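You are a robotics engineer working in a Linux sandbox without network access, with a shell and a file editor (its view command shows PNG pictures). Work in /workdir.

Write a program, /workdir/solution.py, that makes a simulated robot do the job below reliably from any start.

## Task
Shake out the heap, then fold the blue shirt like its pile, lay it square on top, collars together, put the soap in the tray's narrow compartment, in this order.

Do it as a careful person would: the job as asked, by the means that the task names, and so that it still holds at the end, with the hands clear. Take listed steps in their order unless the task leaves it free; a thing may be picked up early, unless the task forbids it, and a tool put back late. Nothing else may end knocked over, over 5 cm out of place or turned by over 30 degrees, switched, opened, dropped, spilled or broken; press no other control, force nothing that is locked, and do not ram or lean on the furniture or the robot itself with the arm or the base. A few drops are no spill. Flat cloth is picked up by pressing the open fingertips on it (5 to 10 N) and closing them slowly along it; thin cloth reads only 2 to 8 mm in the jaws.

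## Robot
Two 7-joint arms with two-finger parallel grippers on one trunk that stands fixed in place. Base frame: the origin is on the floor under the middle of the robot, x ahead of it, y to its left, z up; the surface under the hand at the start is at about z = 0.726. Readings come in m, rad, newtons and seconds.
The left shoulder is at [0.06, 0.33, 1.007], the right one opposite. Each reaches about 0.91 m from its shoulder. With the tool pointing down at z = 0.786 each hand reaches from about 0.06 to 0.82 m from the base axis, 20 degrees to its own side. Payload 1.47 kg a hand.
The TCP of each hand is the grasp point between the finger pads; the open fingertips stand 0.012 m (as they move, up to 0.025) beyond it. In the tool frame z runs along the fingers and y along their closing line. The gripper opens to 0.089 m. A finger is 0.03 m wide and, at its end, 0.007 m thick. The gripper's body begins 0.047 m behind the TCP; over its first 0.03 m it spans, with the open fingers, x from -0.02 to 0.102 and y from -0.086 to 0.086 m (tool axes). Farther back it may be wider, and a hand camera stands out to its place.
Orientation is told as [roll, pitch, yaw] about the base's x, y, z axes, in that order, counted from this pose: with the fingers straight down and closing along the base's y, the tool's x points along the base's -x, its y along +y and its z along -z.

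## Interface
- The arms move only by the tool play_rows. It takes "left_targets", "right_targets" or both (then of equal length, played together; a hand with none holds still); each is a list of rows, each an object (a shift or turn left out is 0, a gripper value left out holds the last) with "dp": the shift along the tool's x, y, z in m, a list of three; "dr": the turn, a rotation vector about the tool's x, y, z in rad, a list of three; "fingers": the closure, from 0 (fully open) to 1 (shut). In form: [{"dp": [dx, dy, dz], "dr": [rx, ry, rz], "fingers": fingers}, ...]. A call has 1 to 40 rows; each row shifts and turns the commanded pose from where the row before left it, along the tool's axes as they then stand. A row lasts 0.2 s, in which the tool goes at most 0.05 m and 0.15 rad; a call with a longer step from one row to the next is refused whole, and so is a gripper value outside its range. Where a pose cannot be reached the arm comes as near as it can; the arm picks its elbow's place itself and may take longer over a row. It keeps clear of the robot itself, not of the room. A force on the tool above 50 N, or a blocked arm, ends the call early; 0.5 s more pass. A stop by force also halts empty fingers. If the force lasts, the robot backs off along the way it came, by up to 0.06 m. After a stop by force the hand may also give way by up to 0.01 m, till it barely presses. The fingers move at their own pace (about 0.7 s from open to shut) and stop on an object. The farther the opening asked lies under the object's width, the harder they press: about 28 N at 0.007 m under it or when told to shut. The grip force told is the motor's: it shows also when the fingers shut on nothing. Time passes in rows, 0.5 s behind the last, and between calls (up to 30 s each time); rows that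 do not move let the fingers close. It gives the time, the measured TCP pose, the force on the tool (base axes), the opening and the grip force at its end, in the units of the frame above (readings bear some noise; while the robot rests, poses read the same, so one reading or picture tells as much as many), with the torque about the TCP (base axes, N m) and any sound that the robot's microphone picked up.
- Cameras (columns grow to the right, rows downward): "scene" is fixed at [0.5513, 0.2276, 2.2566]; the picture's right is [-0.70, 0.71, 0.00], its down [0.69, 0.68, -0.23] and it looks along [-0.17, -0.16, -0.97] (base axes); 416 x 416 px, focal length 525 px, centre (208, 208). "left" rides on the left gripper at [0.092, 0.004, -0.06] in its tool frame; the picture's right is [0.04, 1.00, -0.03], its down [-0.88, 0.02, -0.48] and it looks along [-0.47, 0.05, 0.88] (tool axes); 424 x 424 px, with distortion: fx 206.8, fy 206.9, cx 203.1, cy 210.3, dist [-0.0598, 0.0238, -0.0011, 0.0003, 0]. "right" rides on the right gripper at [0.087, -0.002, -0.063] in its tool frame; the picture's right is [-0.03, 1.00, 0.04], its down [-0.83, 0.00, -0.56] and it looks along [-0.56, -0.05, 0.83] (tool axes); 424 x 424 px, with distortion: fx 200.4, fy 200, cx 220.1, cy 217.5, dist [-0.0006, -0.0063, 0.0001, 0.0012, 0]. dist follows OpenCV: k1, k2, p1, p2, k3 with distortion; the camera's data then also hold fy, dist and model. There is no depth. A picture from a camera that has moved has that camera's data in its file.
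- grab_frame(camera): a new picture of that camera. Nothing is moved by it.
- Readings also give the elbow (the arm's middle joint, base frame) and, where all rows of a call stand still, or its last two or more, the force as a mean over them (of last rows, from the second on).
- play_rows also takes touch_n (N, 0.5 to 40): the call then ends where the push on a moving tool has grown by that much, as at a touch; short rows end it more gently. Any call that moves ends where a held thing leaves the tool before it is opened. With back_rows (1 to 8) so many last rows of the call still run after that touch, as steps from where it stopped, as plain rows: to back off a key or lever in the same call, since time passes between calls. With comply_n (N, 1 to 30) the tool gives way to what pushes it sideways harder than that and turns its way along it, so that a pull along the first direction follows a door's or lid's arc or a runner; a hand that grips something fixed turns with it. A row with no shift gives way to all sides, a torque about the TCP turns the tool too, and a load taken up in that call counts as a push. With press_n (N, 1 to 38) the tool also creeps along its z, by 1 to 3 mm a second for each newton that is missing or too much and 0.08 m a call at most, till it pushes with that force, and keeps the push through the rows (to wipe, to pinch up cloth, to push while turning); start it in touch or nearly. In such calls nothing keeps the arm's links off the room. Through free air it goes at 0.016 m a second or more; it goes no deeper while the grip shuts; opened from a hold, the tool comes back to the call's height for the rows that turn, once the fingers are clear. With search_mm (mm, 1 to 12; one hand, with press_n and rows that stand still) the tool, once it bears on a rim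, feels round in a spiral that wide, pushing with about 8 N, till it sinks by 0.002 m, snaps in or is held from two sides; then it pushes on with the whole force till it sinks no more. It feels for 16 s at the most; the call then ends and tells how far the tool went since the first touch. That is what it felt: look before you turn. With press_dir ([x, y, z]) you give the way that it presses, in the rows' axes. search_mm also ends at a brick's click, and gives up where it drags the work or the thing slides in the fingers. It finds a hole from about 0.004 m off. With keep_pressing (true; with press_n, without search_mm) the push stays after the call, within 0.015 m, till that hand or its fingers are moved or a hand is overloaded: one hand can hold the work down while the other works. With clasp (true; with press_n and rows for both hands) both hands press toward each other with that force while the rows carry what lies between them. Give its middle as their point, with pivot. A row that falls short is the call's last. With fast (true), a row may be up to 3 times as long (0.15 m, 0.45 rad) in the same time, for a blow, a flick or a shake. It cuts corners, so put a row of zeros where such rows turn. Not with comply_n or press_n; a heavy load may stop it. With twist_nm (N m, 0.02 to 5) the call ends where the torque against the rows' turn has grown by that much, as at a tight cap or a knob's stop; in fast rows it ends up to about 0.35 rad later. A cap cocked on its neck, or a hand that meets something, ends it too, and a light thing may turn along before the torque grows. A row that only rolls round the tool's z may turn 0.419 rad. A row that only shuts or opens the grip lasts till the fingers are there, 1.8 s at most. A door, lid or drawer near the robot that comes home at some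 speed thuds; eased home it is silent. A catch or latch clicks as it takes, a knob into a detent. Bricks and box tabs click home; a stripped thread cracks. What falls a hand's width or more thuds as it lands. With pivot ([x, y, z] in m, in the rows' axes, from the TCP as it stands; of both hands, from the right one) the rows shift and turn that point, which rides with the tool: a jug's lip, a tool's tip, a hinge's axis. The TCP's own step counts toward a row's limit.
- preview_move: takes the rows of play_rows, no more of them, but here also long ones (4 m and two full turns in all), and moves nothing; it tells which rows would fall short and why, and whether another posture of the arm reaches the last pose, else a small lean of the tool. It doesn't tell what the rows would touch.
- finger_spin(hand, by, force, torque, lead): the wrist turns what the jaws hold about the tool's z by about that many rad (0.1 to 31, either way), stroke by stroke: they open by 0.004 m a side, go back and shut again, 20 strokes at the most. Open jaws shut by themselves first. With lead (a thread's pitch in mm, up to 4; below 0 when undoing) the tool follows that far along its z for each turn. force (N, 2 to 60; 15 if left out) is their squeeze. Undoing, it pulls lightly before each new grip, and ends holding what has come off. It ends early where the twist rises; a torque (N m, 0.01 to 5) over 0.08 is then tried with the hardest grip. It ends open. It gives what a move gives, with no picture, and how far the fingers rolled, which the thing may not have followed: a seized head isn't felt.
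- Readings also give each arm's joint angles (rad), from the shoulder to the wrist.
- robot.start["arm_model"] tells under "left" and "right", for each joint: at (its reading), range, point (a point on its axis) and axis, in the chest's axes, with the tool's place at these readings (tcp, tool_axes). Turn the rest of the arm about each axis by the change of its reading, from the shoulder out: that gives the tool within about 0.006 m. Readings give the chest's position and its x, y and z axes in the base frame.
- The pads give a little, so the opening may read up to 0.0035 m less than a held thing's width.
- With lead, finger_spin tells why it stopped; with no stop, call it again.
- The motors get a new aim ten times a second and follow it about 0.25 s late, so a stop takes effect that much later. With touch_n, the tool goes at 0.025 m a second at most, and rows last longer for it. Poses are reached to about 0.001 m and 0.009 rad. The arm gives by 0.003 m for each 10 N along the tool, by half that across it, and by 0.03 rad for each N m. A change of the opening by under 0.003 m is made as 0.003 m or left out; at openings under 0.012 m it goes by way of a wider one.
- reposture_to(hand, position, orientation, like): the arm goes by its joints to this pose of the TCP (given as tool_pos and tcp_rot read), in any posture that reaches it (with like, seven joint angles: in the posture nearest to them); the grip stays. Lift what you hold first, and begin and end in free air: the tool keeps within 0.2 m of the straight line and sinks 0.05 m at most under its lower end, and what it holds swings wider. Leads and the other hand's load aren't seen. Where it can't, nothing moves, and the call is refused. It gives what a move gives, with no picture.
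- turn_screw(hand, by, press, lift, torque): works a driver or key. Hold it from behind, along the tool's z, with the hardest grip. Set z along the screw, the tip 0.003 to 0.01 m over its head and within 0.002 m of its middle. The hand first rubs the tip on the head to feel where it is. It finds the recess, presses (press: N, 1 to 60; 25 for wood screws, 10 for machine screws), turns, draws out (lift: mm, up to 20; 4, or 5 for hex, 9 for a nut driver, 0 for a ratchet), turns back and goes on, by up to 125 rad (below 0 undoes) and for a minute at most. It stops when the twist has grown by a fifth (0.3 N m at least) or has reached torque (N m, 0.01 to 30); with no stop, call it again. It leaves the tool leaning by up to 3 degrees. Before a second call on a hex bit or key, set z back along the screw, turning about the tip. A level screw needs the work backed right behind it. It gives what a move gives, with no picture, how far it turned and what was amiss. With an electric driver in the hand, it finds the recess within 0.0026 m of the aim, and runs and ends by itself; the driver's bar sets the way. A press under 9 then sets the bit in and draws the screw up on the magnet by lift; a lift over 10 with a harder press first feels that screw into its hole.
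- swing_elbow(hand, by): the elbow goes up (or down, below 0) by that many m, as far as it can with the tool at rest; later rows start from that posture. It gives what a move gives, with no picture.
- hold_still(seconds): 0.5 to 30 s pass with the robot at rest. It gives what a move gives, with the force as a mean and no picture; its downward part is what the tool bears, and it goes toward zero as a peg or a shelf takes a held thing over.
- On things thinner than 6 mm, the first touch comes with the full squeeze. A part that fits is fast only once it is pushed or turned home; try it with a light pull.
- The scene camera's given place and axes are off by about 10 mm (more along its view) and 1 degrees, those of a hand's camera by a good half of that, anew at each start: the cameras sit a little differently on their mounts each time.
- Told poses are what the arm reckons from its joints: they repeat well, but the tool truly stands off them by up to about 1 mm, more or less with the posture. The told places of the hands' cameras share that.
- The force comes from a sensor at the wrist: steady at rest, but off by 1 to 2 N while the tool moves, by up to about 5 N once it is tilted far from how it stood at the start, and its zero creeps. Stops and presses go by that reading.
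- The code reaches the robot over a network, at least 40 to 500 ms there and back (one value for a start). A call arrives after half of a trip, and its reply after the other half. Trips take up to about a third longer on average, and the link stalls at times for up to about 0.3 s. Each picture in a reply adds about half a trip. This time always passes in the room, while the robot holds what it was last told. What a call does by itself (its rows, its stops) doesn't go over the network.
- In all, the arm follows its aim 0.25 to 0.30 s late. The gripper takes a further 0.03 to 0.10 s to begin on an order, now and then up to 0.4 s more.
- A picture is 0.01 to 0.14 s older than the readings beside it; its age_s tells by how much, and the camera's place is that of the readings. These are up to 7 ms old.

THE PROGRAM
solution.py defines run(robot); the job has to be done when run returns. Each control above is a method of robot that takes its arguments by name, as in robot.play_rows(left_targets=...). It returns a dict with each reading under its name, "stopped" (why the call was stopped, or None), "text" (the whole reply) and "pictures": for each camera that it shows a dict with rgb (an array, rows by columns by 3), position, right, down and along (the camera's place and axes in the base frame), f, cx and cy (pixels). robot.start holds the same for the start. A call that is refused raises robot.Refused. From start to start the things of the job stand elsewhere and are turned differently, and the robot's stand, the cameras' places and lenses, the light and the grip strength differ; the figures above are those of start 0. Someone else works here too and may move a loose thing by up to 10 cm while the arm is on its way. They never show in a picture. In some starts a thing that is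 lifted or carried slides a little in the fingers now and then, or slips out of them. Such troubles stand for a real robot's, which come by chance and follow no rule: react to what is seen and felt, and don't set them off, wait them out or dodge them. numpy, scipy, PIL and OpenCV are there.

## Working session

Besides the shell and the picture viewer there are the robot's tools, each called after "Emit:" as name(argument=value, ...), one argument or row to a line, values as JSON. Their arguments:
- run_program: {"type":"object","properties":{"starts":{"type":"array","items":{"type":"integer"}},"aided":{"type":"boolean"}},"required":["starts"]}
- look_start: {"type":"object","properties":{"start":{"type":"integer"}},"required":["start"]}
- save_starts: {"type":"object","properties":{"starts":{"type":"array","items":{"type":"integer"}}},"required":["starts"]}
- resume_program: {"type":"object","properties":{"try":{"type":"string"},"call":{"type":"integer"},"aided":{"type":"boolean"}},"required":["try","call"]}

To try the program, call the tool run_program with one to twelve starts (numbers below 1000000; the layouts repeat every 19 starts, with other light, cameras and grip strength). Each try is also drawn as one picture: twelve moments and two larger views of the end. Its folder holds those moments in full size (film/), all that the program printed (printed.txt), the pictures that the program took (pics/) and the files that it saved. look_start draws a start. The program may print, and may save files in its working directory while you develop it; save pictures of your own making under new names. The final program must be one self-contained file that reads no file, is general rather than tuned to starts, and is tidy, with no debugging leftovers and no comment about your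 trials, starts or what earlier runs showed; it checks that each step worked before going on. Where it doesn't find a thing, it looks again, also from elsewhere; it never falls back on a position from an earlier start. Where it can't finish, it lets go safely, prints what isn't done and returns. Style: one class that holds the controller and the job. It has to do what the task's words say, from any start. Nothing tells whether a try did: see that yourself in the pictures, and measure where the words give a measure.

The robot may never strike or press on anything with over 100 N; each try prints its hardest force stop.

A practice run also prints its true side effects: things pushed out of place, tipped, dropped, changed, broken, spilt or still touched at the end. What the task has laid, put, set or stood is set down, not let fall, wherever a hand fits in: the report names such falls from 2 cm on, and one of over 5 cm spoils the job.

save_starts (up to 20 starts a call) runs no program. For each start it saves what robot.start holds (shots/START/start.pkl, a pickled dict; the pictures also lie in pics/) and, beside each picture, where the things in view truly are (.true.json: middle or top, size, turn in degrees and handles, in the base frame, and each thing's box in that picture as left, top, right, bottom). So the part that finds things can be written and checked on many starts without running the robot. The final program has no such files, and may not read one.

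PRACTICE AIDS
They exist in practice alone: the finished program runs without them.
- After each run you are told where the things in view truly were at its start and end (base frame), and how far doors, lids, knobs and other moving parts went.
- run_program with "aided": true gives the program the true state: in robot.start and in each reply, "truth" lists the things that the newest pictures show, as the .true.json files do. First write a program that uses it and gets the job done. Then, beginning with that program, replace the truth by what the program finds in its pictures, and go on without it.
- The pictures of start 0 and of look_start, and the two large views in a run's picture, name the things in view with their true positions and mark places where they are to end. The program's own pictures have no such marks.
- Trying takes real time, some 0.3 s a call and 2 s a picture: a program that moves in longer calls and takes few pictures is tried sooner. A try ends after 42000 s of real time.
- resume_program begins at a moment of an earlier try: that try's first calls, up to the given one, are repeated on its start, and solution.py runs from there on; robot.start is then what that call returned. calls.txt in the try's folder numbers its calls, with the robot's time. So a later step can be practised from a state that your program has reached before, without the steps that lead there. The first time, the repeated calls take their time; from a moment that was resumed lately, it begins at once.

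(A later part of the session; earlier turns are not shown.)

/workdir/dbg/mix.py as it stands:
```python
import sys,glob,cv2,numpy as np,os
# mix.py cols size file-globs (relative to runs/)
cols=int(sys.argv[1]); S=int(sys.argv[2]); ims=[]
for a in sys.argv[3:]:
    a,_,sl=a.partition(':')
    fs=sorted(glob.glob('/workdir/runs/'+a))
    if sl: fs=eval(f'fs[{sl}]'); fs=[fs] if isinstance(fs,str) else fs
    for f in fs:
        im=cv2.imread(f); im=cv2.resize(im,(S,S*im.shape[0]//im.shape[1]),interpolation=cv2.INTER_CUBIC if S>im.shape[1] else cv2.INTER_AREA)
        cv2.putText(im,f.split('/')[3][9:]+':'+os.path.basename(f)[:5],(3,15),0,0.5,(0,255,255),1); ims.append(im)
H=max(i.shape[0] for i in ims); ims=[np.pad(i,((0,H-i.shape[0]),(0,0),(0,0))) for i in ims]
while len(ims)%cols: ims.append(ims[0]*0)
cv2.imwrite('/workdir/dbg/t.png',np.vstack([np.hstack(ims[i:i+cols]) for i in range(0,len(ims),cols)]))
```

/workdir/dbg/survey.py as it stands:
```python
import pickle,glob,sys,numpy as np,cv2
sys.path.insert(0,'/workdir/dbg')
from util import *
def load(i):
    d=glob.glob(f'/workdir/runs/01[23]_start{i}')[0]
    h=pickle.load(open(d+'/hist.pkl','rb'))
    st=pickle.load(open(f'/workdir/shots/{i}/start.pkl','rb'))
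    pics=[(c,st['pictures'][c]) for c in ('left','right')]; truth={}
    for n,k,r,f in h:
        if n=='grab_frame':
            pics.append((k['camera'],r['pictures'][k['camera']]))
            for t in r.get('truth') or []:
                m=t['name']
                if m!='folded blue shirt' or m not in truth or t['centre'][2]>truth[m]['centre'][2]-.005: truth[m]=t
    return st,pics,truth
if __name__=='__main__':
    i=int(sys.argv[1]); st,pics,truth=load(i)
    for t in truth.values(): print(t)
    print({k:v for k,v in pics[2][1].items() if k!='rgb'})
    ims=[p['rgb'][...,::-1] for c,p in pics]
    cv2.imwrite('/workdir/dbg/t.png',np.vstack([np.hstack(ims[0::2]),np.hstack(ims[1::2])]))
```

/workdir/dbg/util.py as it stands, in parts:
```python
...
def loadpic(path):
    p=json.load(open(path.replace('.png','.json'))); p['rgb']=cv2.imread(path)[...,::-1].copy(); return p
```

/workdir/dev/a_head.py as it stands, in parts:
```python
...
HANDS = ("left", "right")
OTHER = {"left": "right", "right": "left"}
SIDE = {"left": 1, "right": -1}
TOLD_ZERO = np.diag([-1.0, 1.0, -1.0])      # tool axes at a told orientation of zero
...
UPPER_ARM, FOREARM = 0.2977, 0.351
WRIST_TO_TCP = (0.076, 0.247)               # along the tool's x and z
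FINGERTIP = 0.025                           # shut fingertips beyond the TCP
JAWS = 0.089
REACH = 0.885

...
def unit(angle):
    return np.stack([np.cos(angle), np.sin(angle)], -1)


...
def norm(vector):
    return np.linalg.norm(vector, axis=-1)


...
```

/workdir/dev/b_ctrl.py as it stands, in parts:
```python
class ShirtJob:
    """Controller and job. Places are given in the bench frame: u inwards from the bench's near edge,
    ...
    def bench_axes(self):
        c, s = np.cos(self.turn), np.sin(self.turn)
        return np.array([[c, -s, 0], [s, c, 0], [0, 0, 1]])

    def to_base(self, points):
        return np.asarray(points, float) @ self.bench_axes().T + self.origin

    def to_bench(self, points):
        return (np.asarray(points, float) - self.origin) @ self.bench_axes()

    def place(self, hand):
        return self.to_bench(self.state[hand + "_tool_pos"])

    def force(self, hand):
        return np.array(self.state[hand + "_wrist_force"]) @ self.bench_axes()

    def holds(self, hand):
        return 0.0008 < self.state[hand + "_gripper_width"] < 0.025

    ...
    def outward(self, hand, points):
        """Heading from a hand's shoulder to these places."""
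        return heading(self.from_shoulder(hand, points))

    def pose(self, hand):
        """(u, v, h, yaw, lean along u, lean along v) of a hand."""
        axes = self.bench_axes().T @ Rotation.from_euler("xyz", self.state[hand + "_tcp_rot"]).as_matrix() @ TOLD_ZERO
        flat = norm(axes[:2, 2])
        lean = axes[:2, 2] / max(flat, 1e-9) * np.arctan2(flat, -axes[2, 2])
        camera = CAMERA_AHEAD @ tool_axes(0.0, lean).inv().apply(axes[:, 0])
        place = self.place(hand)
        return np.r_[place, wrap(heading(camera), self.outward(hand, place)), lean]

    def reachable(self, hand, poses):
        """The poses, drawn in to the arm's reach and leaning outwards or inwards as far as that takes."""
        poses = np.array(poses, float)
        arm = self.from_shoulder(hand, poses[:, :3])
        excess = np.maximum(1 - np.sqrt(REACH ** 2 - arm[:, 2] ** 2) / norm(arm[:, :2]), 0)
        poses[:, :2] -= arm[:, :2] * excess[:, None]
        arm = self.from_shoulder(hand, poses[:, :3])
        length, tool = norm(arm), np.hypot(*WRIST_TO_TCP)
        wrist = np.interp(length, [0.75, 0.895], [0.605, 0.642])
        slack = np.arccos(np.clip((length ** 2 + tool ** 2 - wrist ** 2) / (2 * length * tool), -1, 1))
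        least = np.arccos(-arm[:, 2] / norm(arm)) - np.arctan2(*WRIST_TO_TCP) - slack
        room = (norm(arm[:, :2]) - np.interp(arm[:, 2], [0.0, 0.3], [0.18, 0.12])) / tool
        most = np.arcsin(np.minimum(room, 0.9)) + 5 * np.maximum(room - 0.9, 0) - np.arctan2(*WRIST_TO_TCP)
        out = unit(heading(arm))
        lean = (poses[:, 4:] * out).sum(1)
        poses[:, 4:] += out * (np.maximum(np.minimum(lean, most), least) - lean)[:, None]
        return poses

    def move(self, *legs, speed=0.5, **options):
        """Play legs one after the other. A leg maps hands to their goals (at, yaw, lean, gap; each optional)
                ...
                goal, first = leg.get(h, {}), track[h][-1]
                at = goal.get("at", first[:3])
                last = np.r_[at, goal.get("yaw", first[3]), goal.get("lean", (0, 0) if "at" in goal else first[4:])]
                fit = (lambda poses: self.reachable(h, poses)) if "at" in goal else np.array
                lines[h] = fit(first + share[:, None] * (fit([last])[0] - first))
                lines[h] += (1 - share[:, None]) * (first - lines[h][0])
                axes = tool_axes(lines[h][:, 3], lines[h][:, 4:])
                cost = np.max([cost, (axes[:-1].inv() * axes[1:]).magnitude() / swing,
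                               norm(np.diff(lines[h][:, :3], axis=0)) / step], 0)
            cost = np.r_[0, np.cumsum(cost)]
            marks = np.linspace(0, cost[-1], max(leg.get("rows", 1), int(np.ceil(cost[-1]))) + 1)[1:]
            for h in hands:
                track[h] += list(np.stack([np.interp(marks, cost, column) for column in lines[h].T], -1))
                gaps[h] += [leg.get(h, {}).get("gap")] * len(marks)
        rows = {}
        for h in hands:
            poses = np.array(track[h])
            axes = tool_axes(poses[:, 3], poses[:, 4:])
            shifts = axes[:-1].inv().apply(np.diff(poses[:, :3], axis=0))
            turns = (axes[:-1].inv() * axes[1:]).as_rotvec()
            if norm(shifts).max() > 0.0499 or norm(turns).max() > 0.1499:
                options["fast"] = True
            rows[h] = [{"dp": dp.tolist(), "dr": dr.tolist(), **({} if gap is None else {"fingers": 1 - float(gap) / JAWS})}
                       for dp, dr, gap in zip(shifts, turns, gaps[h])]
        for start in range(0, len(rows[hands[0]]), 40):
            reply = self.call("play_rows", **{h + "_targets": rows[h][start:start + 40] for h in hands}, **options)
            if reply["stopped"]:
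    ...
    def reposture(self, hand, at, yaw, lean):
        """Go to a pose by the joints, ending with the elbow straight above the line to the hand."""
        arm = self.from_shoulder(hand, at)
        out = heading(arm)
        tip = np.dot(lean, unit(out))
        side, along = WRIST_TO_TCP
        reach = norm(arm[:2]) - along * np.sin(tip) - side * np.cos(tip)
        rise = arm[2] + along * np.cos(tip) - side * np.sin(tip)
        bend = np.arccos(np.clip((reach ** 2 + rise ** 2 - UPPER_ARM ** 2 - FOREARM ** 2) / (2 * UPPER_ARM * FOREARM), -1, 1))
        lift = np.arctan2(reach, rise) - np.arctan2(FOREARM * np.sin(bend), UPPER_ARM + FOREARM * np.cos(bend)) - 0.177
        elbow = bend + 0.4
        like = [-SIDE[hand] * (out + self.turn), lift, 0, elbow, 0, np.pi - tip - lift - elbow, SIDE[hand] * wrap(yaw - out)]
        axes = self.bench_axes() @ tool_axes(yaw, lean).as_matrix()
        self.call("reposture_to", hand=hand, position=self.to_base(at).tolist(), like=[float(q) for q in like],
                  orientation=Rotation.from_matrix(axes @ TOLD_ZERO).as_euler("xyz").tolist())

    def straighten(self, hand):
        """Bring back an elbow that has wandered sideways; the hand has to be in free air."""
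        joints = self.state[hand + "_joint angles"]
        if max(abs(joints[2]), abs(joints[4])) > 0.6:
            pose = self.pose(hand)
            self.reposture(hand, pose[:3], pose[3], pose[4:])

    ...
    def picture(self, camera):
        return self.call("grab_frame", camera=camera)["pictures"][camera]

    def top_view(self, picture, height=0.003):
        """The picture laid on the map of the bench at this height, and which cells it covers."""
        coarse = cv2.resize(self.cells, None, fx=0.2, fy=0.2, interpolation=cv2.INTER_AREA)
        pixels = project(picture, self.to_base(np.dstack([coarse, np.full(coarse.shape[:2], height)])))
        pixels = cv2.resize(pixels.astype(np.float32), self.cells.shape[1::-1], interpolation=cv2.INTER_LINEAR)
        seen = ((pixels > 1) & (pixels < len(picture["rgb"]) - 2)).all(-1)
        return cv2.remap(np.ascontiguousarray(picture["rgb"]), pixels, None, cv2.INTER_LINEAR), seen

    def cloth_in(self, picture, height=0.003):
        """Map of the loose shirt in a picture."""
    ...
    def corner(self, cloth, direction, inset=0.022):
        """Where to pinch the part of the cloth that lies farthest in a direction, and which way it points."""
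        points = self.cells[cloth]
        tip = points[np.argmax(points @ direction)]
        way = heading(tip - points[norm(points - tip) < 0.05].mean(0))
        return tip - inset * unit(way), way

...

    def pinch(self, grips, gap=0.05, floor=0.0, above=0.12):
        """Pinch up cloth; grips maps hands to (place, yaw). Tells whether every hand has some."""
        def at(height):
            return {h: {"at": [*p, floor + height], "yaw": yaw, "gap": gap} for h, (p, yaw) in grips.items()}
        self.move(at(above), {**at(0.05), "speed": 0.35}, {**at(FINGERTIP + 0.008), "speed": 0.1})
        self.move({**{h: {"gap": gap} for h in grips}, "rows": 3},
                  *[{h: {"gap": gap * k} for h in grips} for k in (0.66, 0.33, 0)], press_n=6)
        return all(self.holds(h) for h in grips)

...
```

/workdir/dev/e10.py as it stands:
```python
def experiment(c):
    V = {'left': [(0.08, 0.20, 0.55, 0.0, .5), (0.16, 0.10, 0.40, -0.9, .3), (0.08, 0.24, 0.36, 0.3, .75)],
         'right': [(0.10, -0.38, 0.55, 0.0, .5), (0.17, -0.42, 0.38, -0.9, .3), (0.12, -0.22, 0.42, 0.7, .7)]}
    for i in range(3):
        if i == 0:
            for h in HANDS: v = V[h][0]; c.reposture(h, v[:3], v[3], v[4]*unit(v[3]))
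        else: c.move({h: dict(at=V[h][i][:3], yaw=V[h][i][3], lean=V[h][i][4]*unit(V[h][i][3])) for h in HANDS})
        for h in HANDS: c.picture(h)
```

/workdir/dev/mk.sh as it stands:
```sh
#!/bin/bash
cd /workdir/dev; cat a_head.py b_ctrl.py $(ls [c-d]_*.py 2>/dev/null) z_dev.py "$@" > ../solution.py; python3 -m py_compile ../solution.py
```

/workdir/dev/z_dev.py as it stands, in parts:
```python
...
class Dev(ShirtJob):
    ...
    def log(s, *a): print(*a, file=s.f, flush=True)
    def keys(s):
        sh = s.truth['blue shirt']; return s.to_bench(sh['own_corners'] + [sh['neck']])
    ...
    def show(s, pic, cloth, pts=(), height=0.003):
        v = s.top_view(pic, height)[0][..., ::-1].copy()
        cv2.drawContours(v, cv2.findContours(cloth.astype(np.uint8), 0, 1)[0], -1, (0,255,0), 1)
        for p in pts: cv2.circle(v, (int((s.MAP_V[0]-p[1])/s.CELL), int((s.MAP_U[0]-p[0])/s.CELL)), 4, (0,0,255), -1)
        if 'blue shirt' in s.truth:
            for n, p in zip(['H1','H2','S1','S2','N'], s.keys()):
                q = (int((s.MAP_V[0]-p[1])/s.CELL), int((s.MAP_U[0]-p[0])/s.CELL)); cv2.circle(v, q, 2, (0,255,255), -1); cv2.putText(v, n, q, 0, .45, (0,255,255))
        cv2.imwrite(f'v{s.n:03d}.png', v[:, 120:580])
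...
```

```bash
cd /workdir/dev; mkdir -p old; cp a_head.py b_ctrl.py f15.py old/; mv e?.py e10.py lib.py old/
python3 - <<'E'
import re
a=open('a_head.py').read()
a=a.replace("WRIST_TO_TCP = (0.076, 0.247)               # along the tool's x and z","WRIST_TO_TIP = (0.076, 0.272)               # along the tool's x and z").replace("REACH = 0.885","REACH = 0.909")
open('a_head.py','w').write(a)
b=open('b_ctrl.py').read().replace('WRIST_TO_TCP','WRIST_TO_TIP').replace('[0.75, 0.895]','[0.765, 0.919]')
b=b.replace('''    def place(self, hand):
        return self.to_bench(self.state[hand + "_tool_pos"])
''','''    def axes(self, hand):
        """Tool axes of a hand in the base frame, as columns."""
        return Rotation.from_euler("xyz", self.state[hand + "_tcp_rot"]).as_matrix() @ TOLD_ZERO

    def place(self, hand):
        """Place of a hand's fingertips."""
        return self.to_bench(self.state[hand + "_tool_pos"] + FINGERTIP * self.axes(hand)[:, 2])
''')
b=b.replace('''axes = self.bench_axes().T @ Rotation.from_euler("xyz", self.state[hand + "_tcp_rot"]).as_matrix() @ TOLD_ZERO''','axes = self.bench_axes().T @ self.axes(hand)')
b=b.replace('shifts = axes[:-1].inv().apply(np.diff(poses[:, :3], axis=0))','shifts = axes[:-1].inv().apply(np.diff(poses[:, :3] - axes.apply([0, 0, FINGERTIP]), axis=0))')
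b=b.replace('norm(np.diff(lines[h][:, :3], axis=0)) / step','norm(np.diff(lines[h][:, :3] - axes.apply([0, 0, FINGERTIP]), axis=0)) / step')
b=b.replace('position=self.to_base(at).tolist()','position=(self.to_base(at) - FINGERTIP * axes[:, 2]).tolist()')
b=b[:b.index("    def pinch(self")]
open('b_ctrl.py','w').write(b)
E
cat > f15.py <<'E'
def frame15(c):
    c.turn = np.radians(-4); c.lane = 0.26
    c.origin = np.r_[np.array([.551, -.536]) - unit(c.turn) * 0.29 + unit(c.turn + np.pi/2) * (.1665 + c.lane), .724]
def raw(c, cam, tag='', h=0.003):
    pic = c.picture(cam); c.show(pic, np.zeros(c.cells.shape[:2], bool), height=h); return pic
def qpinch(c, g, above=.10, gap=.04, press=8, rows=(0,)):
    at = lambda z: {h: dict(at=[*p, z], yaw=y, gap=gap) for h, (p, y) in g.items()}
    c.move(at(above), {**at(.025), 'speed': .35}, {**at(.006), 'speed': .1})
    c.move({**{h: dict(gap=gap) for h in g}, 'rows': 3}, *[{h: dict(gap=gap*k) for h in g} for k in rows], press_n=press)
def P(u, s, z, l=0, m=0., y=None, **k): return {**{h: dict(at=[u, m+SIDE[h]*s/2, z], lean=[l, 0], **({} if y is None else {'yaw': -SIDE[h]*y})) for h in HANDS}, **k}
def letgo(c, gap=.035):
    c.move({h: dict(gap=gap) for h in HANDS}, {h: dict(at=c.place(h)+[0, 0, .08]) for h in HANDS},
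           {'left': dict(at=[.12, .14, .48], yaw=0, lean=[.45, 0], gap=JAWS), 'right': dict(at=[.1, -.3, .42], yaw=0, lean=[.3, 0])})
    for h in HANDS: c.straighten(h)
def look(c):
    pic = c.picture('left'); cloth = c.cloth_in(pic); c.show(pic, cloth); return cloth, c.keys()[:, :2]
def uv(a): return np.array(a)/norm(a)
def tension(c): return (c.force('right')-c.force('left'))[1]/2
E
cat > e11.py <<'E'
def prep(c):
    L = lambda at, **k: {'left': dict(at=at, **k)}
    c.reposture('right', [.1,-.3,.42], 0, [.3,0])
    c.move(L([.069,.39,.1], yaw=.28, gap=.07), {**L([.069,.39,.004]), 'speed': .2}, {'left': dict(gap=.04)}, L([.069,.39,.04]), L([.03,.525,.04], yaw=-np.pi/2),
           {**L([.03,.525,.005]), 'speed': .1}, {'left': dict(gap=.065)}, L([.03,.525,.1]), L([.228,.415,.13], gap=.05), {**L([.228,.415,.05]), 'speed': .2}, {'left': dict(gap=0)})
    c.move(L([.47,.415,.052]), speed=.15)
    c.move({'left': dict(gap=.03)}, L([.46,.415,.14]), L([.4,.3,.2], yaw=0))
def hang(c, s, D, m, y, stretch=True):
    c.move({h: dict(at=c.place(h)*.97+.03*c.place(OTHER[h])+[0, 0, .2]) for h in HANDS}, P(.25, s, D+.05, .5, m, y))
    while stretch and tension(c) < 1.8 and s < .7:
        s += .025; c.move(P(.25, s, D+.05, .5, m, y))
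    return s
def lay(c, s, D, m, u):
    far = min(u+D, .50)
    c.move(P(far, s, D+.03, .9, m, speed=.3), P(far, s, D-.03, .9, m, speed=.15), P(u+.2, s, .2, 0, m), P(u, s, .015, 0, m, speed=.25), speed=.35)
def experiment(c):
    frame15(c); m = .11; prep(c)
    qpinch(c, {'left': ([.515,.262], -.2), 'right': ([.01,.205], np.pi/2)}, .14)
    s = hang(c, .46, .58, m-.05, np.pi/2); lay(c, s, .52, m-.05, 0); letgo(c); cloth, K = look(c)
    i = np.argmax(K[:2,0]); j = 2+np.argmax(K[2:4,0])
    p, w = c.corner(cloth & (norm(c.cells-K[i]) < .1), [1,-1], .035); q, w = c.corner(cloth & (norm(c.cells-K[j]) < .06), [0,1], .025)
    qpinch(c, {'left': (q, -.2), 'right': (p, 0)}, .14)
    s = hang(c, .52, .58, m-.03, np.pi/2); lay(c, s, .52, m-.03, 0); letgo(c); cloth, K = look(c)
    i = np.argmin(K[:2,0]); j = 2+np.argmin(K[2:4,0])
    def ends(cloth, u, inset=.028):
        pts = c.cells[cloth & (abs(c.cells[...,0]-u) < .004)]
        if not len(pts): return np.array([u,.38]), np.array([u,-.2])
        return np.array([u, pts[:,1].max()-inset]), np.array([u, pts[:,1].min()+inset])
    q = ends(cloth, K[j,0]+.06)[0]; p = ends(cloth, K[i,0]+.095)[1]
    qpinch(c, {'left': (q, -np.pi/2), 'right': (p, np.pi/2)}, gap=.05, press=9, rows=(.5, 0))
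    s = hang(c, .55, .48, m-.02, np.pi/2); c.picture('scene'); lay(c, s, .46, m-.02, 0.01); letgo(c); cloth, K = look(c)
    u = .29; q, p = ends(cloth, u); s = q[1]-p[1]; m = (q[1]+p[1])/2
    qpinch(c, {'left': (q, -np.pi/2), 'right': (p, np.pi/2)}, gap=.05, press=9, rows=(.5, 0))
    c.move(P(u-.03, s, .10, 0, m), P(u-.15, s, .22, 0, m), P(u-.17, s, .19, 0, m), speed=.25); c.picture('scene')
    c.move(P(u, s, .018, 0, m), speed=.2); letgo(c); cloth, K = look(c)
E
./mk.sh f15.py e11.py; python3 mock.py 15
```

```text
15 t=80 5:arms=0.0 6:arms=-0.017 7:arms=0.007 11:arms=0.091 12:arms=0.085 13:arms=0.091 18:rwhip=0.759 18:arms=-0.006 19:arms=-0.006 20:arms=0.007 25:arms=0.032 26:arms=0.032 27:arms=0.032 29:arms=0.032 30:arms=0.032 30:rwhip=0.778
```

Emit:
resume_program(
  try="007_start15",
  call=46,
  aided=true,
)

```text
start 15: the program ran to its end; ended at 242 s after 58 calls; force stops 1, the hardest at 56 N; side effects: shirt basket was pushed out of place; picture: runs/014_start15/film.png
truly, at the start (base frame, m): blue shirt middle [0.498, -0.016, 0.764], its own corners (two of the hem, then the upper outer ends) [[0.41, -0.032, 0.726], [0.532, -0.028, 0.725], [0.48, -0.176, 0.73], [0.438, 0.034, 0.725]], the middle of its top edge [0.613, -0.063, 0.728], 13% lying open; soap middle [0.388, 0.294, 0.738], turned -168.0 degrees; tray's narrow compartment top [0.341, -0.521, 0.728], turned -94.0 degrees
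truly, at the end (base frame, m): blue shirt middle [0.552, -0.315, 0.749], its own corners (two of the hem, then the upper outer ends) [[0.468, -0.36, 0.746], [0.617, -0.389, 0.74], [0.583, -0.222, 0.74], [0.551, -0.331, 0.727]], the middle of its top edge [0.693, -0.347, 0.735], 25% lying open; soap middle [0.359, 0.431, 0.738], turned 86.0 degrees; tray's narrow compartment top [0.341, -0.521, 0.728], turned -94.0 degrees; folded blue shirt middle [0.59, -0.542, 0.758], turned -93.0 degrees; folded blue shirt middle [0.607, -0.539, 0.737], turned -95.0 degrees; orange van tray middle [0.551, -0.535, 0.734], turned -94.0 degrees
```

```bash
cd /workdir; cut -c1-180 runs/014*/log.txt; python3 dbg/mix.py 3 500 '014*/v*.png' '014*/pics/*scene.png:-2:'
```

```text
[1] repo 2s t=104.8  r:[ 0.101 -0.3    0.42 ] w=88.9 F=[-0.7  0.2 -0.2]
[2] play 8s t=112.7  l:[0.229 0.415 0.051] w=3.0 F=[-0.3 -0.1  0. ]
[3] play 5s t=116.1  l:[0.469 0.417 0.052] w=3.0 F=[0.3 0.1 0.2]
[4] play 4s t=118.9  l:[0.399 0.3   0.199] w=30.0 F=[-0.2  0.6 -0.2]
[5] play 8s t=121.9  l:[0.52  0.255 0.029] w=39.5 F=[-1.1 -5.1 19.6] r:[0.008 0.205 0.007] w=40.3 F=[-0.2  0.2  0.3]
[6] play 24s t=124.1  l:[0.51  0.262 0.015] w=0.0 F=[ 0.6  0.6 -0.7] r:[0.011 0.207 0.002] w=3.0 F=[-0.4 -0.   7.3]
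[7] play 20s t=125.7  row 3 (left hand): the held thing left the tool; the commanded pose is now the  l:[0.501 0.261 0.151] w=0.0 F=[1.1 0.5 0.1] r:[0.02  0.207 0.134] w=3.0 F=[ 0.
[8] play 35s t=128.9  l:[0.249 0.303 0.63 ] w=0.0 F=[1.7 0.7 0.7] r:[ 0.25  -0.181  0.63 ] w=3.0 F=[-0.4  0.5 -1.3]
[9] play 20s t=131.0  l:[0.251 0.315 0.63 ] w=0.0 F=[1.5 0.5 0.5] r:[ 0.25  -0.196  0.63 ] w=3.0 F=[-0.4  0.3 -1.4]
[10] play 20s t=133.0  l:[0.248 0.327 0.628] w=0.0 F=[1.6 0.6 0.6] r:[ 0.25  -0.207  0.63 ] w=3.0 F=[-0.4  0.4 -1.3]
[11] play 11s t=134.2  l:[0.251 0.34  0.629] w=0.0 F=[1.7 0.9 0.6] r:[ 0.249 -0.221  0.631] w=3.0 F=[-0.5  0.3 -1.1]
[12] play 11s t=135.4  l:[0.25  0.354 0.63 ] w=0.0 F=[1.3 0.5 0.6] r:[ 0.25  -0.233  0.63 ] w=3.0 F=[-0.2  0.5 -1.2]
[13] play 11s t=136.6  l:[0.249 0.364 0.63 ] w=0.0 F=[1.8 0.7 0.3] r:[ 0.251 -0.244  0.629] w=3.0 F=[-0.2  0.4 -1.5]
[14] play 12s t=137.9  l:[0.251 0.378 0.63 ] w=0.0 F=[1.2 0.1 1.1] r:[ 0.25  -0.258  0.63 ] w=3.0 F=[-0.5  0.4 -1.2]
[15] play 10s t=139.1  l:[0.249 0.39  0.629] w=0.0 F=[1.5 0.7 1. ] r:[ 0.25 -0.27  0.63] w=3.0 F=[-0.4  0.3 -1.6]
[16] play 10s t=140.3  l:[0.25  0.402 0.63 ] w=0.0 F=[1.3 0.6 0.8] r:[ 0.249 -0.283  0.63 ] w=3.0 F=[-0.   0.3 -1.3]
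[17] play 9s t=141.5  l:[0.251 0.415 0.631] w=0.0 F=[1.6 0.8 0.2] r:[ 0.251 -0.295  0.63 ] w=3.0 F=[-0.2  0.2 -1.3]
[18] play 54s t=146.5  l:[0.002 0.417 0.014] w=0.0 F=[-0.5 -0.  -0.4] r:[ 0.001 -0.296  0.015] w=3.0 F=[0.5 0.5 0.4]
[19] play 26s t=150.1  l:[0.123 0.143 0.479] w=88.5 F=[1.  0.9 0.4] r:[ 0.101 -0.3    0.418] w=35.3 F=[-0.4  0.3  0.2]
[20] repo 2s t=152.9  l:[0.122 0.143 0.479] w=88.5 F=[0.8 0.8 0.2]
[21] pic left [3, -29, 1] [37, -35, 8] [46, -20, 1] [41, -22, 4] [27, -19, 0] 0.23
[22] play 20s t=156.7  l:[ 0.417 -0.143  0.017] w=39.9 F=[2.6 0.9 7.3] r:[ 0.389 -0.248  0.023] w=45.2 F=[ 1.8  5.1 21.1]
[23] play 70s t=159.3  l:[ 0.417 -0.144  0.011] w=1.9 F=[-1.5  2.8  7.1] r:[ 0.386 -0.248  0.027] w=30.8 F=[3.3 5.6 8.8]
[24] play 47s t=162.7  row 10 (right hand): the held thing left the tool; the commanded pose is now th l:[0.251 0.334 0.625] w=1.9 F=[ 1.4  0.8 -0.9] r:[ 0.255 -0.181  0.622] w=0.0
[25] play 9s t=164.1  l:[0.25  0.352 0.63 ] w=1.9 F=[ 1.4  0.7 -0.5] r:[ 0.25  -0.193  0.63 ] w=0.0 F=[-0.7  0.4  0.1]
[26] play 13s t=166.1  l:[0.25  0.365 0.63 ] w=1.9 F=[ 1.7  0.6 -0.9] r:[ 0.25  -0.204  0.631] w=0.0 F=[-0.3  0.6 -0.4]
[27] play 8s t=167.3  l:[0.25  0.378 0.63 ] w=1.9 F=[ 1.2  0.6 -0.6] r:[ 0.25  -0.218  0.63 ] w=0.0 F=[-0.6  0.5 -0.1]
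[28] play 8s t=168.5  l:[0.25 0.39 0.63] w=1.9 F=[ 1.2  0.5 -0.6] r:[ 0.249 -0.229  0.63 ] w=0.0 F=[-0.7  0.5 -0.4]
[29] play 9s t=169.7  l:[0.249 0.403 0.631] w=1.9 F=[0.9 0.8 0. ] r:[ 0.25  -0.243  0.63 ] w=0.0 F=[-0.7  0.4  0. ]
[30] play 9s t=170.9  l:[0.251 0.415 0.63 ] w=1.9 F=[ 1.7  0.5 -0.6] r:[ 0.251 -0.255  0.629] w=0.0 F=[-0.4  0.3 -0.3]
[31] play 9s t=172.2  l:[0.25  0.428 0.63 ] w=1.9 F=[ 0.9  1.  -0.5] r:[ 0.25  -0.267  0.631] w=0.0 F=[-0.3  0.5 -0.1]
[32] play 8s t=173.4  l:[0.249 0.439 0.63 ] w=1.9 F=[ 1.4  0.7 -0.3] r:[ 0.25  -0.28   0.631] w=0.0 F=[-0.5  0.6  0. ]
[33] play 49s t=178.4  l:[0.002 0.437 0.014] w=1.9 F=[ 0.2 -0.4  0.3] r:[-0.002 -0.279  0.015] w=0.0 F=[-0.2  0.1  0.1]
[34] play 22s t=181.7  l:[0.121 0.138 0.479] w=88.9 F=[0.8 0.3 0. ] r:[ 0.102 -0.3    0.421] w=35.0 F=[-0.8 -0.2  0.3]
[35] repo 2s t=184.3  l:[0.121 0.138 0.479] w=88.9 F=[0.7 0.9 0.1]
[36] pic left [23, 35, 0] [35, 38, 0] [21, 43, 1] [37, 50, 1] [11, 52, 1] 0.2
[37] play 14s t=188.6  l:[0.271 0.53  0.006] w=49.8 F=[ 1.3  3.6 -2.2] r:[0.326 0.394 0.014] w=50.9 F=[-2.3 -3.4  7.3]
[38] play 127s t=196.2  l:[0.276 0.529 0.004] w=4.2 F=[1.  1.4 9. ] r:[0.327 0.396 0.013] w=6.1 F=[-1.5 -2.   9.4]
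[39] play 45s t=199.8  row 10 (left hand): the held thing left the tool; the commanded pose is now the l:[0.252 0.366 0.527] w=0.0 F=[1.3 0.9 0.2] r:[ 0.248 -0.178  0.533] w=3.0 F=
[40] play 10s t=201.0  l:[0.249 0.377 0.53 ] w=0.0 F=[1.1 0.8 0.3] r:[ 0.25  -0.197  0.529] w=3.0 F=[-0.8  0.4 -0.9]
[41] play 9s t=202.2  l:[0.251 0.391 0.53 ] w=0.0 F=[1.2 0.4 0.1] r:[ 0.249 -0.211  0.53 ] w=3.0 F=[-0.4  0.4 -1.4]
[42] play 9s t=203.4  l:[0.25  0.402 0.53 ] w=0.0 F=[0.9 0.8 0.5] r:[ 0.251 -0.223  0.53 ] w=3.0 F=[-0.6  0.5 -1.1]
[43] play 9s t=204.6  l:[0.25  0.415 0.53 ] w=0.0 F=[0.9 0.8 0.1] r:[ 0.25  -0.235  0.53 ] w=3.0 F=[-0.4  0.7 -1.4]
[44] play 10s t=205.8  l:[0.249 0.427 0.529] w=0.0 F=[0.8 0.6 0.1] r:[ 0.25  -0.247  0.53 ] w=3.0 F=[-0.8  0.4 -1.3]
[45] play 10s t=207.0  l:[0.251 0.44  0.53 ] w=0.0 F=[1.1 0.8 0.1] r:[ 0.251 -0.26   0.53 ] w=3.0 F=[-0.4  0.4 -1.3]
[46] pic scene [20, -29, 34] [24, -29, 3] [25, -8, 3] [20, -24, 25] [23, -21, 5] 0.09
[47] play 68s t=213.1  l:[0.011 0.441 0.015] w=0.0 F=[-0.5 -0.  -0.3] r:[ 0.01  -0.26   0.016] w=3.0 F=[1.1 0.1 1.4]
[48] play 28s t=216.9  l:[0.122 0.142 0.48 ] w=88.5 F=[0.9 0.6 0.3] r:[ 0.101 -0.3    0.419] w=35.3 F=[-0.4  0.3 -0.2]
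[49] pic left [19, -26, 2] [35, -28, 2] [30, -11, 2] [28, -22, 0] [42, -23, 1] 0.25
[50] play 14s t=220.8  l:[ 0.301 -0.153  0.017] w=50.2 F=[-3.7 26.5 12.2] r:[ 0.292 -0.249  0.019] w=54.0 F=[ -3.  -25.2  23.6]
[51] play 152s t=228.2  l:[ 0.296 -0.148  0.019] w=5.7 F=[-0.8 22.1  3.5] r:[ 0.293 -0.245  0.022] w=3.4 F=[  3.5 -22.5   9.2]
[52] play 33s t=230.0  l:[ 0.298 -0.146  0.055] w=2.7 F=[-15.9  30.3   3.8] r:[ 0.276 -0.238  0.057] w=3.4 F=[ 16.2 -30.2  -4.7] left hand OOR: row 1 (row 1: the arm would meet the
[53] pic scene [19, -26, 2] [35, -28, 2] [30, -11, 2] [28, -22, 0] [42, -23, 1] 0.24
[54] play 34s t=232.7  l:[ 0.296 -0.143  0.034] w=2.7 F=[-4.5 35.4 -2.9] r:[ 0.284 -0.24   0.038] w=3.4 F=[  4.  -36.    1.7] left hand OOR: row 1 (row 1: the arm would meet the ot
[55] play 26s t=234.5  row 3 (left hand): the force on the tool passed its limit at 56 N (the readings l:[ 0.306 -0.139  0.062] w=35.0 F=[ 3.9  5.8 -6.5] r:[ 0.295 -0.238  0.09 ] w
[56] repo 20s t=236.6  l:[ 0.306 -0.139  0.063] w=35.0 F=[ 1.  -0.3 -0.2]
[57] repo 7s t=241.1  r:[ 0.29  -0.246  0.082] w=35.0 F=[-0.4 -0.   0.1]
[58] pic left [19, -26, 2] [35, -28, 2] [30, -11, 2] [28, -22, 0] [42, -23, 1] 0.25
```

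View /workdir/dbg/t.png

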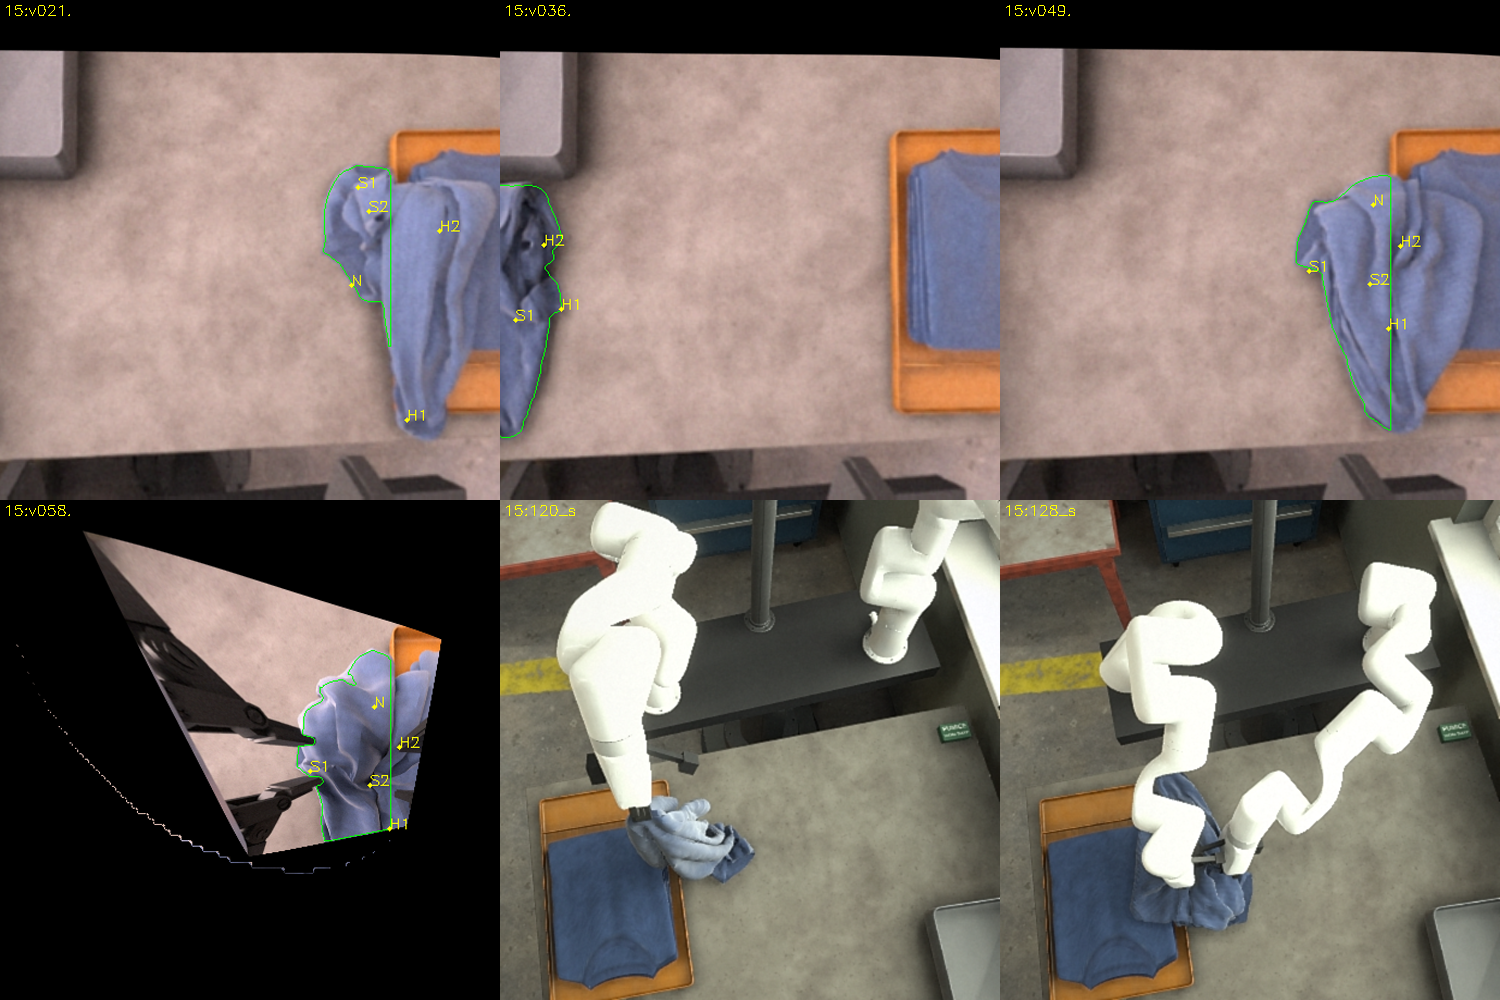

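```bash
cd /workdir; cat > dbg/tv.py <<'E'
import sys; sys.path.insert(0,'/workdir/dbg'); sys.path.insert(0,'/workdir/dev')
from survey import *
import mock
m=mock.load(); st,pics,truth=load(15)
class R: start=st
c=m.ShirtJob(R); c.turn=np.radians(-4); c.origin=np.array([.2915,-.0903,.724])
ims=[]
for f in sys.argv[1:]:
    p=loadpic(glob.glob('/workdir/runs/'+f)[0])
    p={k:np.array(v) if isinstance(v,list) else v for k,v in p.items()}
    v=c.top_view(p,.008)[0][...,::-1].copy()
    for u in np.arange(0,.8,.1):
        for w in np.arange(-.7,.71,.1):
            q=(int((.7-w)/.002),int((.8-u)/.002)); cv2.circle(v,q,1,(0,255,255),-1)
            if u==0: cv2.putText(v,'%.1f'%w,(q[0],q[1]+40),0,.4,(0,255,255))
    ims.append(cv2.resize(v[100:,100:540],None,fx=1.8,fy=1.8,interpolation=cv2.INTER_CUBIC))
cv2.imwrite('/workdir/dbg/t.png',np.hstack(ims))
E
python3 dbg/tv.py '007*/pics/044_left.png'
```

```text
(no output)
```

View /workdir/dbg/t.png

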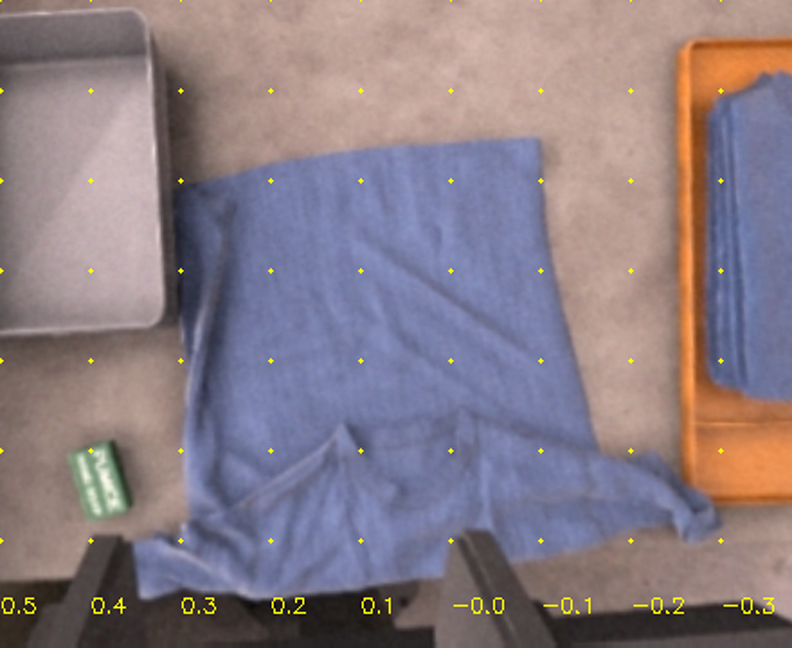

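```bash
cd /workdir/dev; cat >> f15.py <<'E'
def must(c):
    assert type(c.robot).__name__ == 'Mock' or all(c.holds(h) for h in HANDS)
def prep(c):
    L = lambda at, **k: {'left': dict(at=at, **k)}
    c.reposture('right', [.1,-.3,.42], 0, [.3,0]); c.reposture('left', [.15,.2,.4], 0, [.4,0])
    c.move(L([.069,.39,.1], yaw=.28, gap=.07), {**L([.069,.39,.004]), 'speed': .2}, {'left': dict(gap=.04)}, L([.069,.39,.04]), L([.03,.525,.04], yaw=-np.pi/2),
           {**L([.03,.525,.005]), 'speed': .1}, {'left': dict(gap=.065)}, L([.03,.525,.1]), L([.25,.305,.14], gap=.05, yaw=0, lean=[.8,0]), {**L([.30,.31,.055], lean=[.8,0]), 'speed': .2}, {'left': dict(gap=0)})
    c.move(L([.60,.31,.058], lean=[.8,0]), speed=.15)
    c.move({'left': dict(gap=.03)}, L([.56,.31,.14], lean=[.8,0]), L([.4,.3,.2], yaw=0))
def hang(c, s, D, m, y, stretch=True):
    must(c); c.move({h: dict(at=c.place(h)*.97+.03*c.place(OTHER[h])+[0, 0, .2]) for h in HANDS}, P(.25, s, D+.05, .5, m, y)); must(c)
    while stretch and tension(c) < 1.2 and s < .62:
        s += .025; c.move(P(.25, s, D+.05, .5, m, y)); must(c)
    return s
def lay(c, s, D, m, u):
    far = min(u+D, .50)
    c.move(P(far, s, D+.03, .9, m, speed=.3), P(far, s, D-.03, .9, m, speed=.15), P(u+.2, s, .2, 0, m), P(u, s, .015, 0, m, speed=.25), speed=.35); must(c)
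def ends(c, cloth, u, inset=.028):
    pts = c.cells[cloth & (abs(c.cells[...,0]-u) < .004)]
    if type(c.robot).__name__ == 'Mock': return np.array([u,.38]), np.array([u,-.18])
    return np.array([u, pts[:,1].max()-inset]), np.array([u, pts[:,1].min()+inset])
E
cat > e12.py <<'E'
def experiment(c):
    frame15(c); m = .13; prep(c)
    qpinch(c, {'left': ([.362,.268], -.2), 'right': ([.05,.16], np.pi/2)}, .14, press=6)
    s = hang(c, .50, .58, m, np.pi/2); lay(c, s, .52, m, 0); letgo(c); cloth, K = look(c)
    def two(uh, us, yl, yr, **k):
        q, p = ends(c, cloth, uh)[0], ends(c, cloth, us)[1]; c.log(q, p); assert q[1]-p[1] > .42
        qpinch(c, {'left': (q, yl), 'right': (p, yr)}, **k); return norm(q-p)
    s = two(K[:2,0].max()-.035, K[4,0]+.165, 0, 0)
    s = hang(c, .53, .58, m, np.pi/2); lay(c, s, .52, m, 0); letgo(c); cloth, K = look(c)
    s = two(K[:2,0].mean()-.14, K[4,0]-.14, -np.pi/2, np.pi/2, gap=.05, press=9, rows=(.5, 0))
    s = hang(c, .55, .48, m, np.pi/2); c.picture('scene'); lay(c, s, .46, m, 0.01); letgo(c); cloth, K = look(c)
    u = .29; s = two(u, u, -np.pi/2, np.pi/2, gap=.05, press=9, rows=(.5, 0)); m = (c.place('left')+c.place('right'))[1]/2; must(c)
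    c.move(P(u-.03, s, .10, 0, m), P(u-.15, s, .22, 0, m), P(u-.17, s, .19, 0, m), speed=.25); c.picture('scene')
    c.move(P(u, s, .018, 0, m), speed=.2); letgo(c); cloth, K = look(c)
E
./mk.sh f15.py e12.py; python3 mock.py 15
```

```text
15 t=83 3:lwhip=1.123 4:llim3=-0.0 4:lshort=0.01 5:llim3=-0.0 6:llim3=-0.0 7:llim3=-0.0 8:llim3=-0.0 9:llim3=-0.048 10:llim3=-0.0
```

```bash
cd /workdir/dev; python3 - <<'E'
t=open('f15.py').read()
t=t.replace("L = lambda at, **k: {'left': dict(at=at, **k)}","L = lambda at, o=0, **k: {'left': dict(at=at, lean=o*unit(c.outward('left', at)), **k)}").replace("lean=[.8,0]","o=.8")
open('f15.py','w').write(t)
E
./mk.sh f15.py e12.py; python3 mock.py 15
```

```text
15 t=83 3:lwhip=1.066
```

```bash
cd /workdir/dev; python3 - <<'E'
t=open('f15.py').read()
t=t.replace("L([.03,.525,.1]), L([.25,.305,.14], gap=.05, yaw=0, o=.8), {**L([.30,.31,.055], o=.8), 'speed': .2}","L([.03,.525,.1]), L([.15,.38,.2], gap=.05, yaw=0))\n    c.reposture('left', [.25,.305,.15], 0, .8*unit(c.outward('left', [.25,.305])))\n    c.move({**L([.30,.31,.055], o=.8), 'speed': .2}")
open('f15.py','w').write(t)
E
./mk.sh f15.py e12.py; python3 mock.py 15
```

```text
15 t=86 
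```

Emit:
resume_program(
  try="004_start15",
  call=31,
  aided=true,
)

```text
start 15: the program ran to its end; ended at 192 s after 42 calls; force stops 0; side effects: shirt basket hangs over the edge; picture: runs/015_start15/film.png
truly, at the start (base frame, m): blue shirt middle [0.498, -0.016, 0.764], its own corners (two of the hem, then the upper outer ends) [[0.41, -0.032, 0.726], [0.532, -0.028, 0.725], [0.48, -0.176, 0.73], [0.438, 0.034, 0.725]], the middle of its top edge [0.613, -0.063, 0.728], 13% lying open; soap middle [0.388, 0.294, 0.738], turned -168.0 degrees; tray's narrow compartment top [0.341, -0.521, 0.728], turned -94.0 degrees
truly, at the end (base frame, m): blue shirt middle [0.436, -0.002, 0.732], its own corners (two of the hem, then the upper outer ends) [[0.585, 0.351, 0.729], [0.334, 0.33, 0.727], [0.406, -0.158, 0.746], [0.433, -0.178, 0.725]], the middle of its top edge [0.448, -0.296, 0.726], 59% lying open; soap middle [0.357, 0.429, 0.738], turned 86.0 degrees; tray's narrow compartment top [0.341, -0.521, 0.728], turned -94.0 degrees
```

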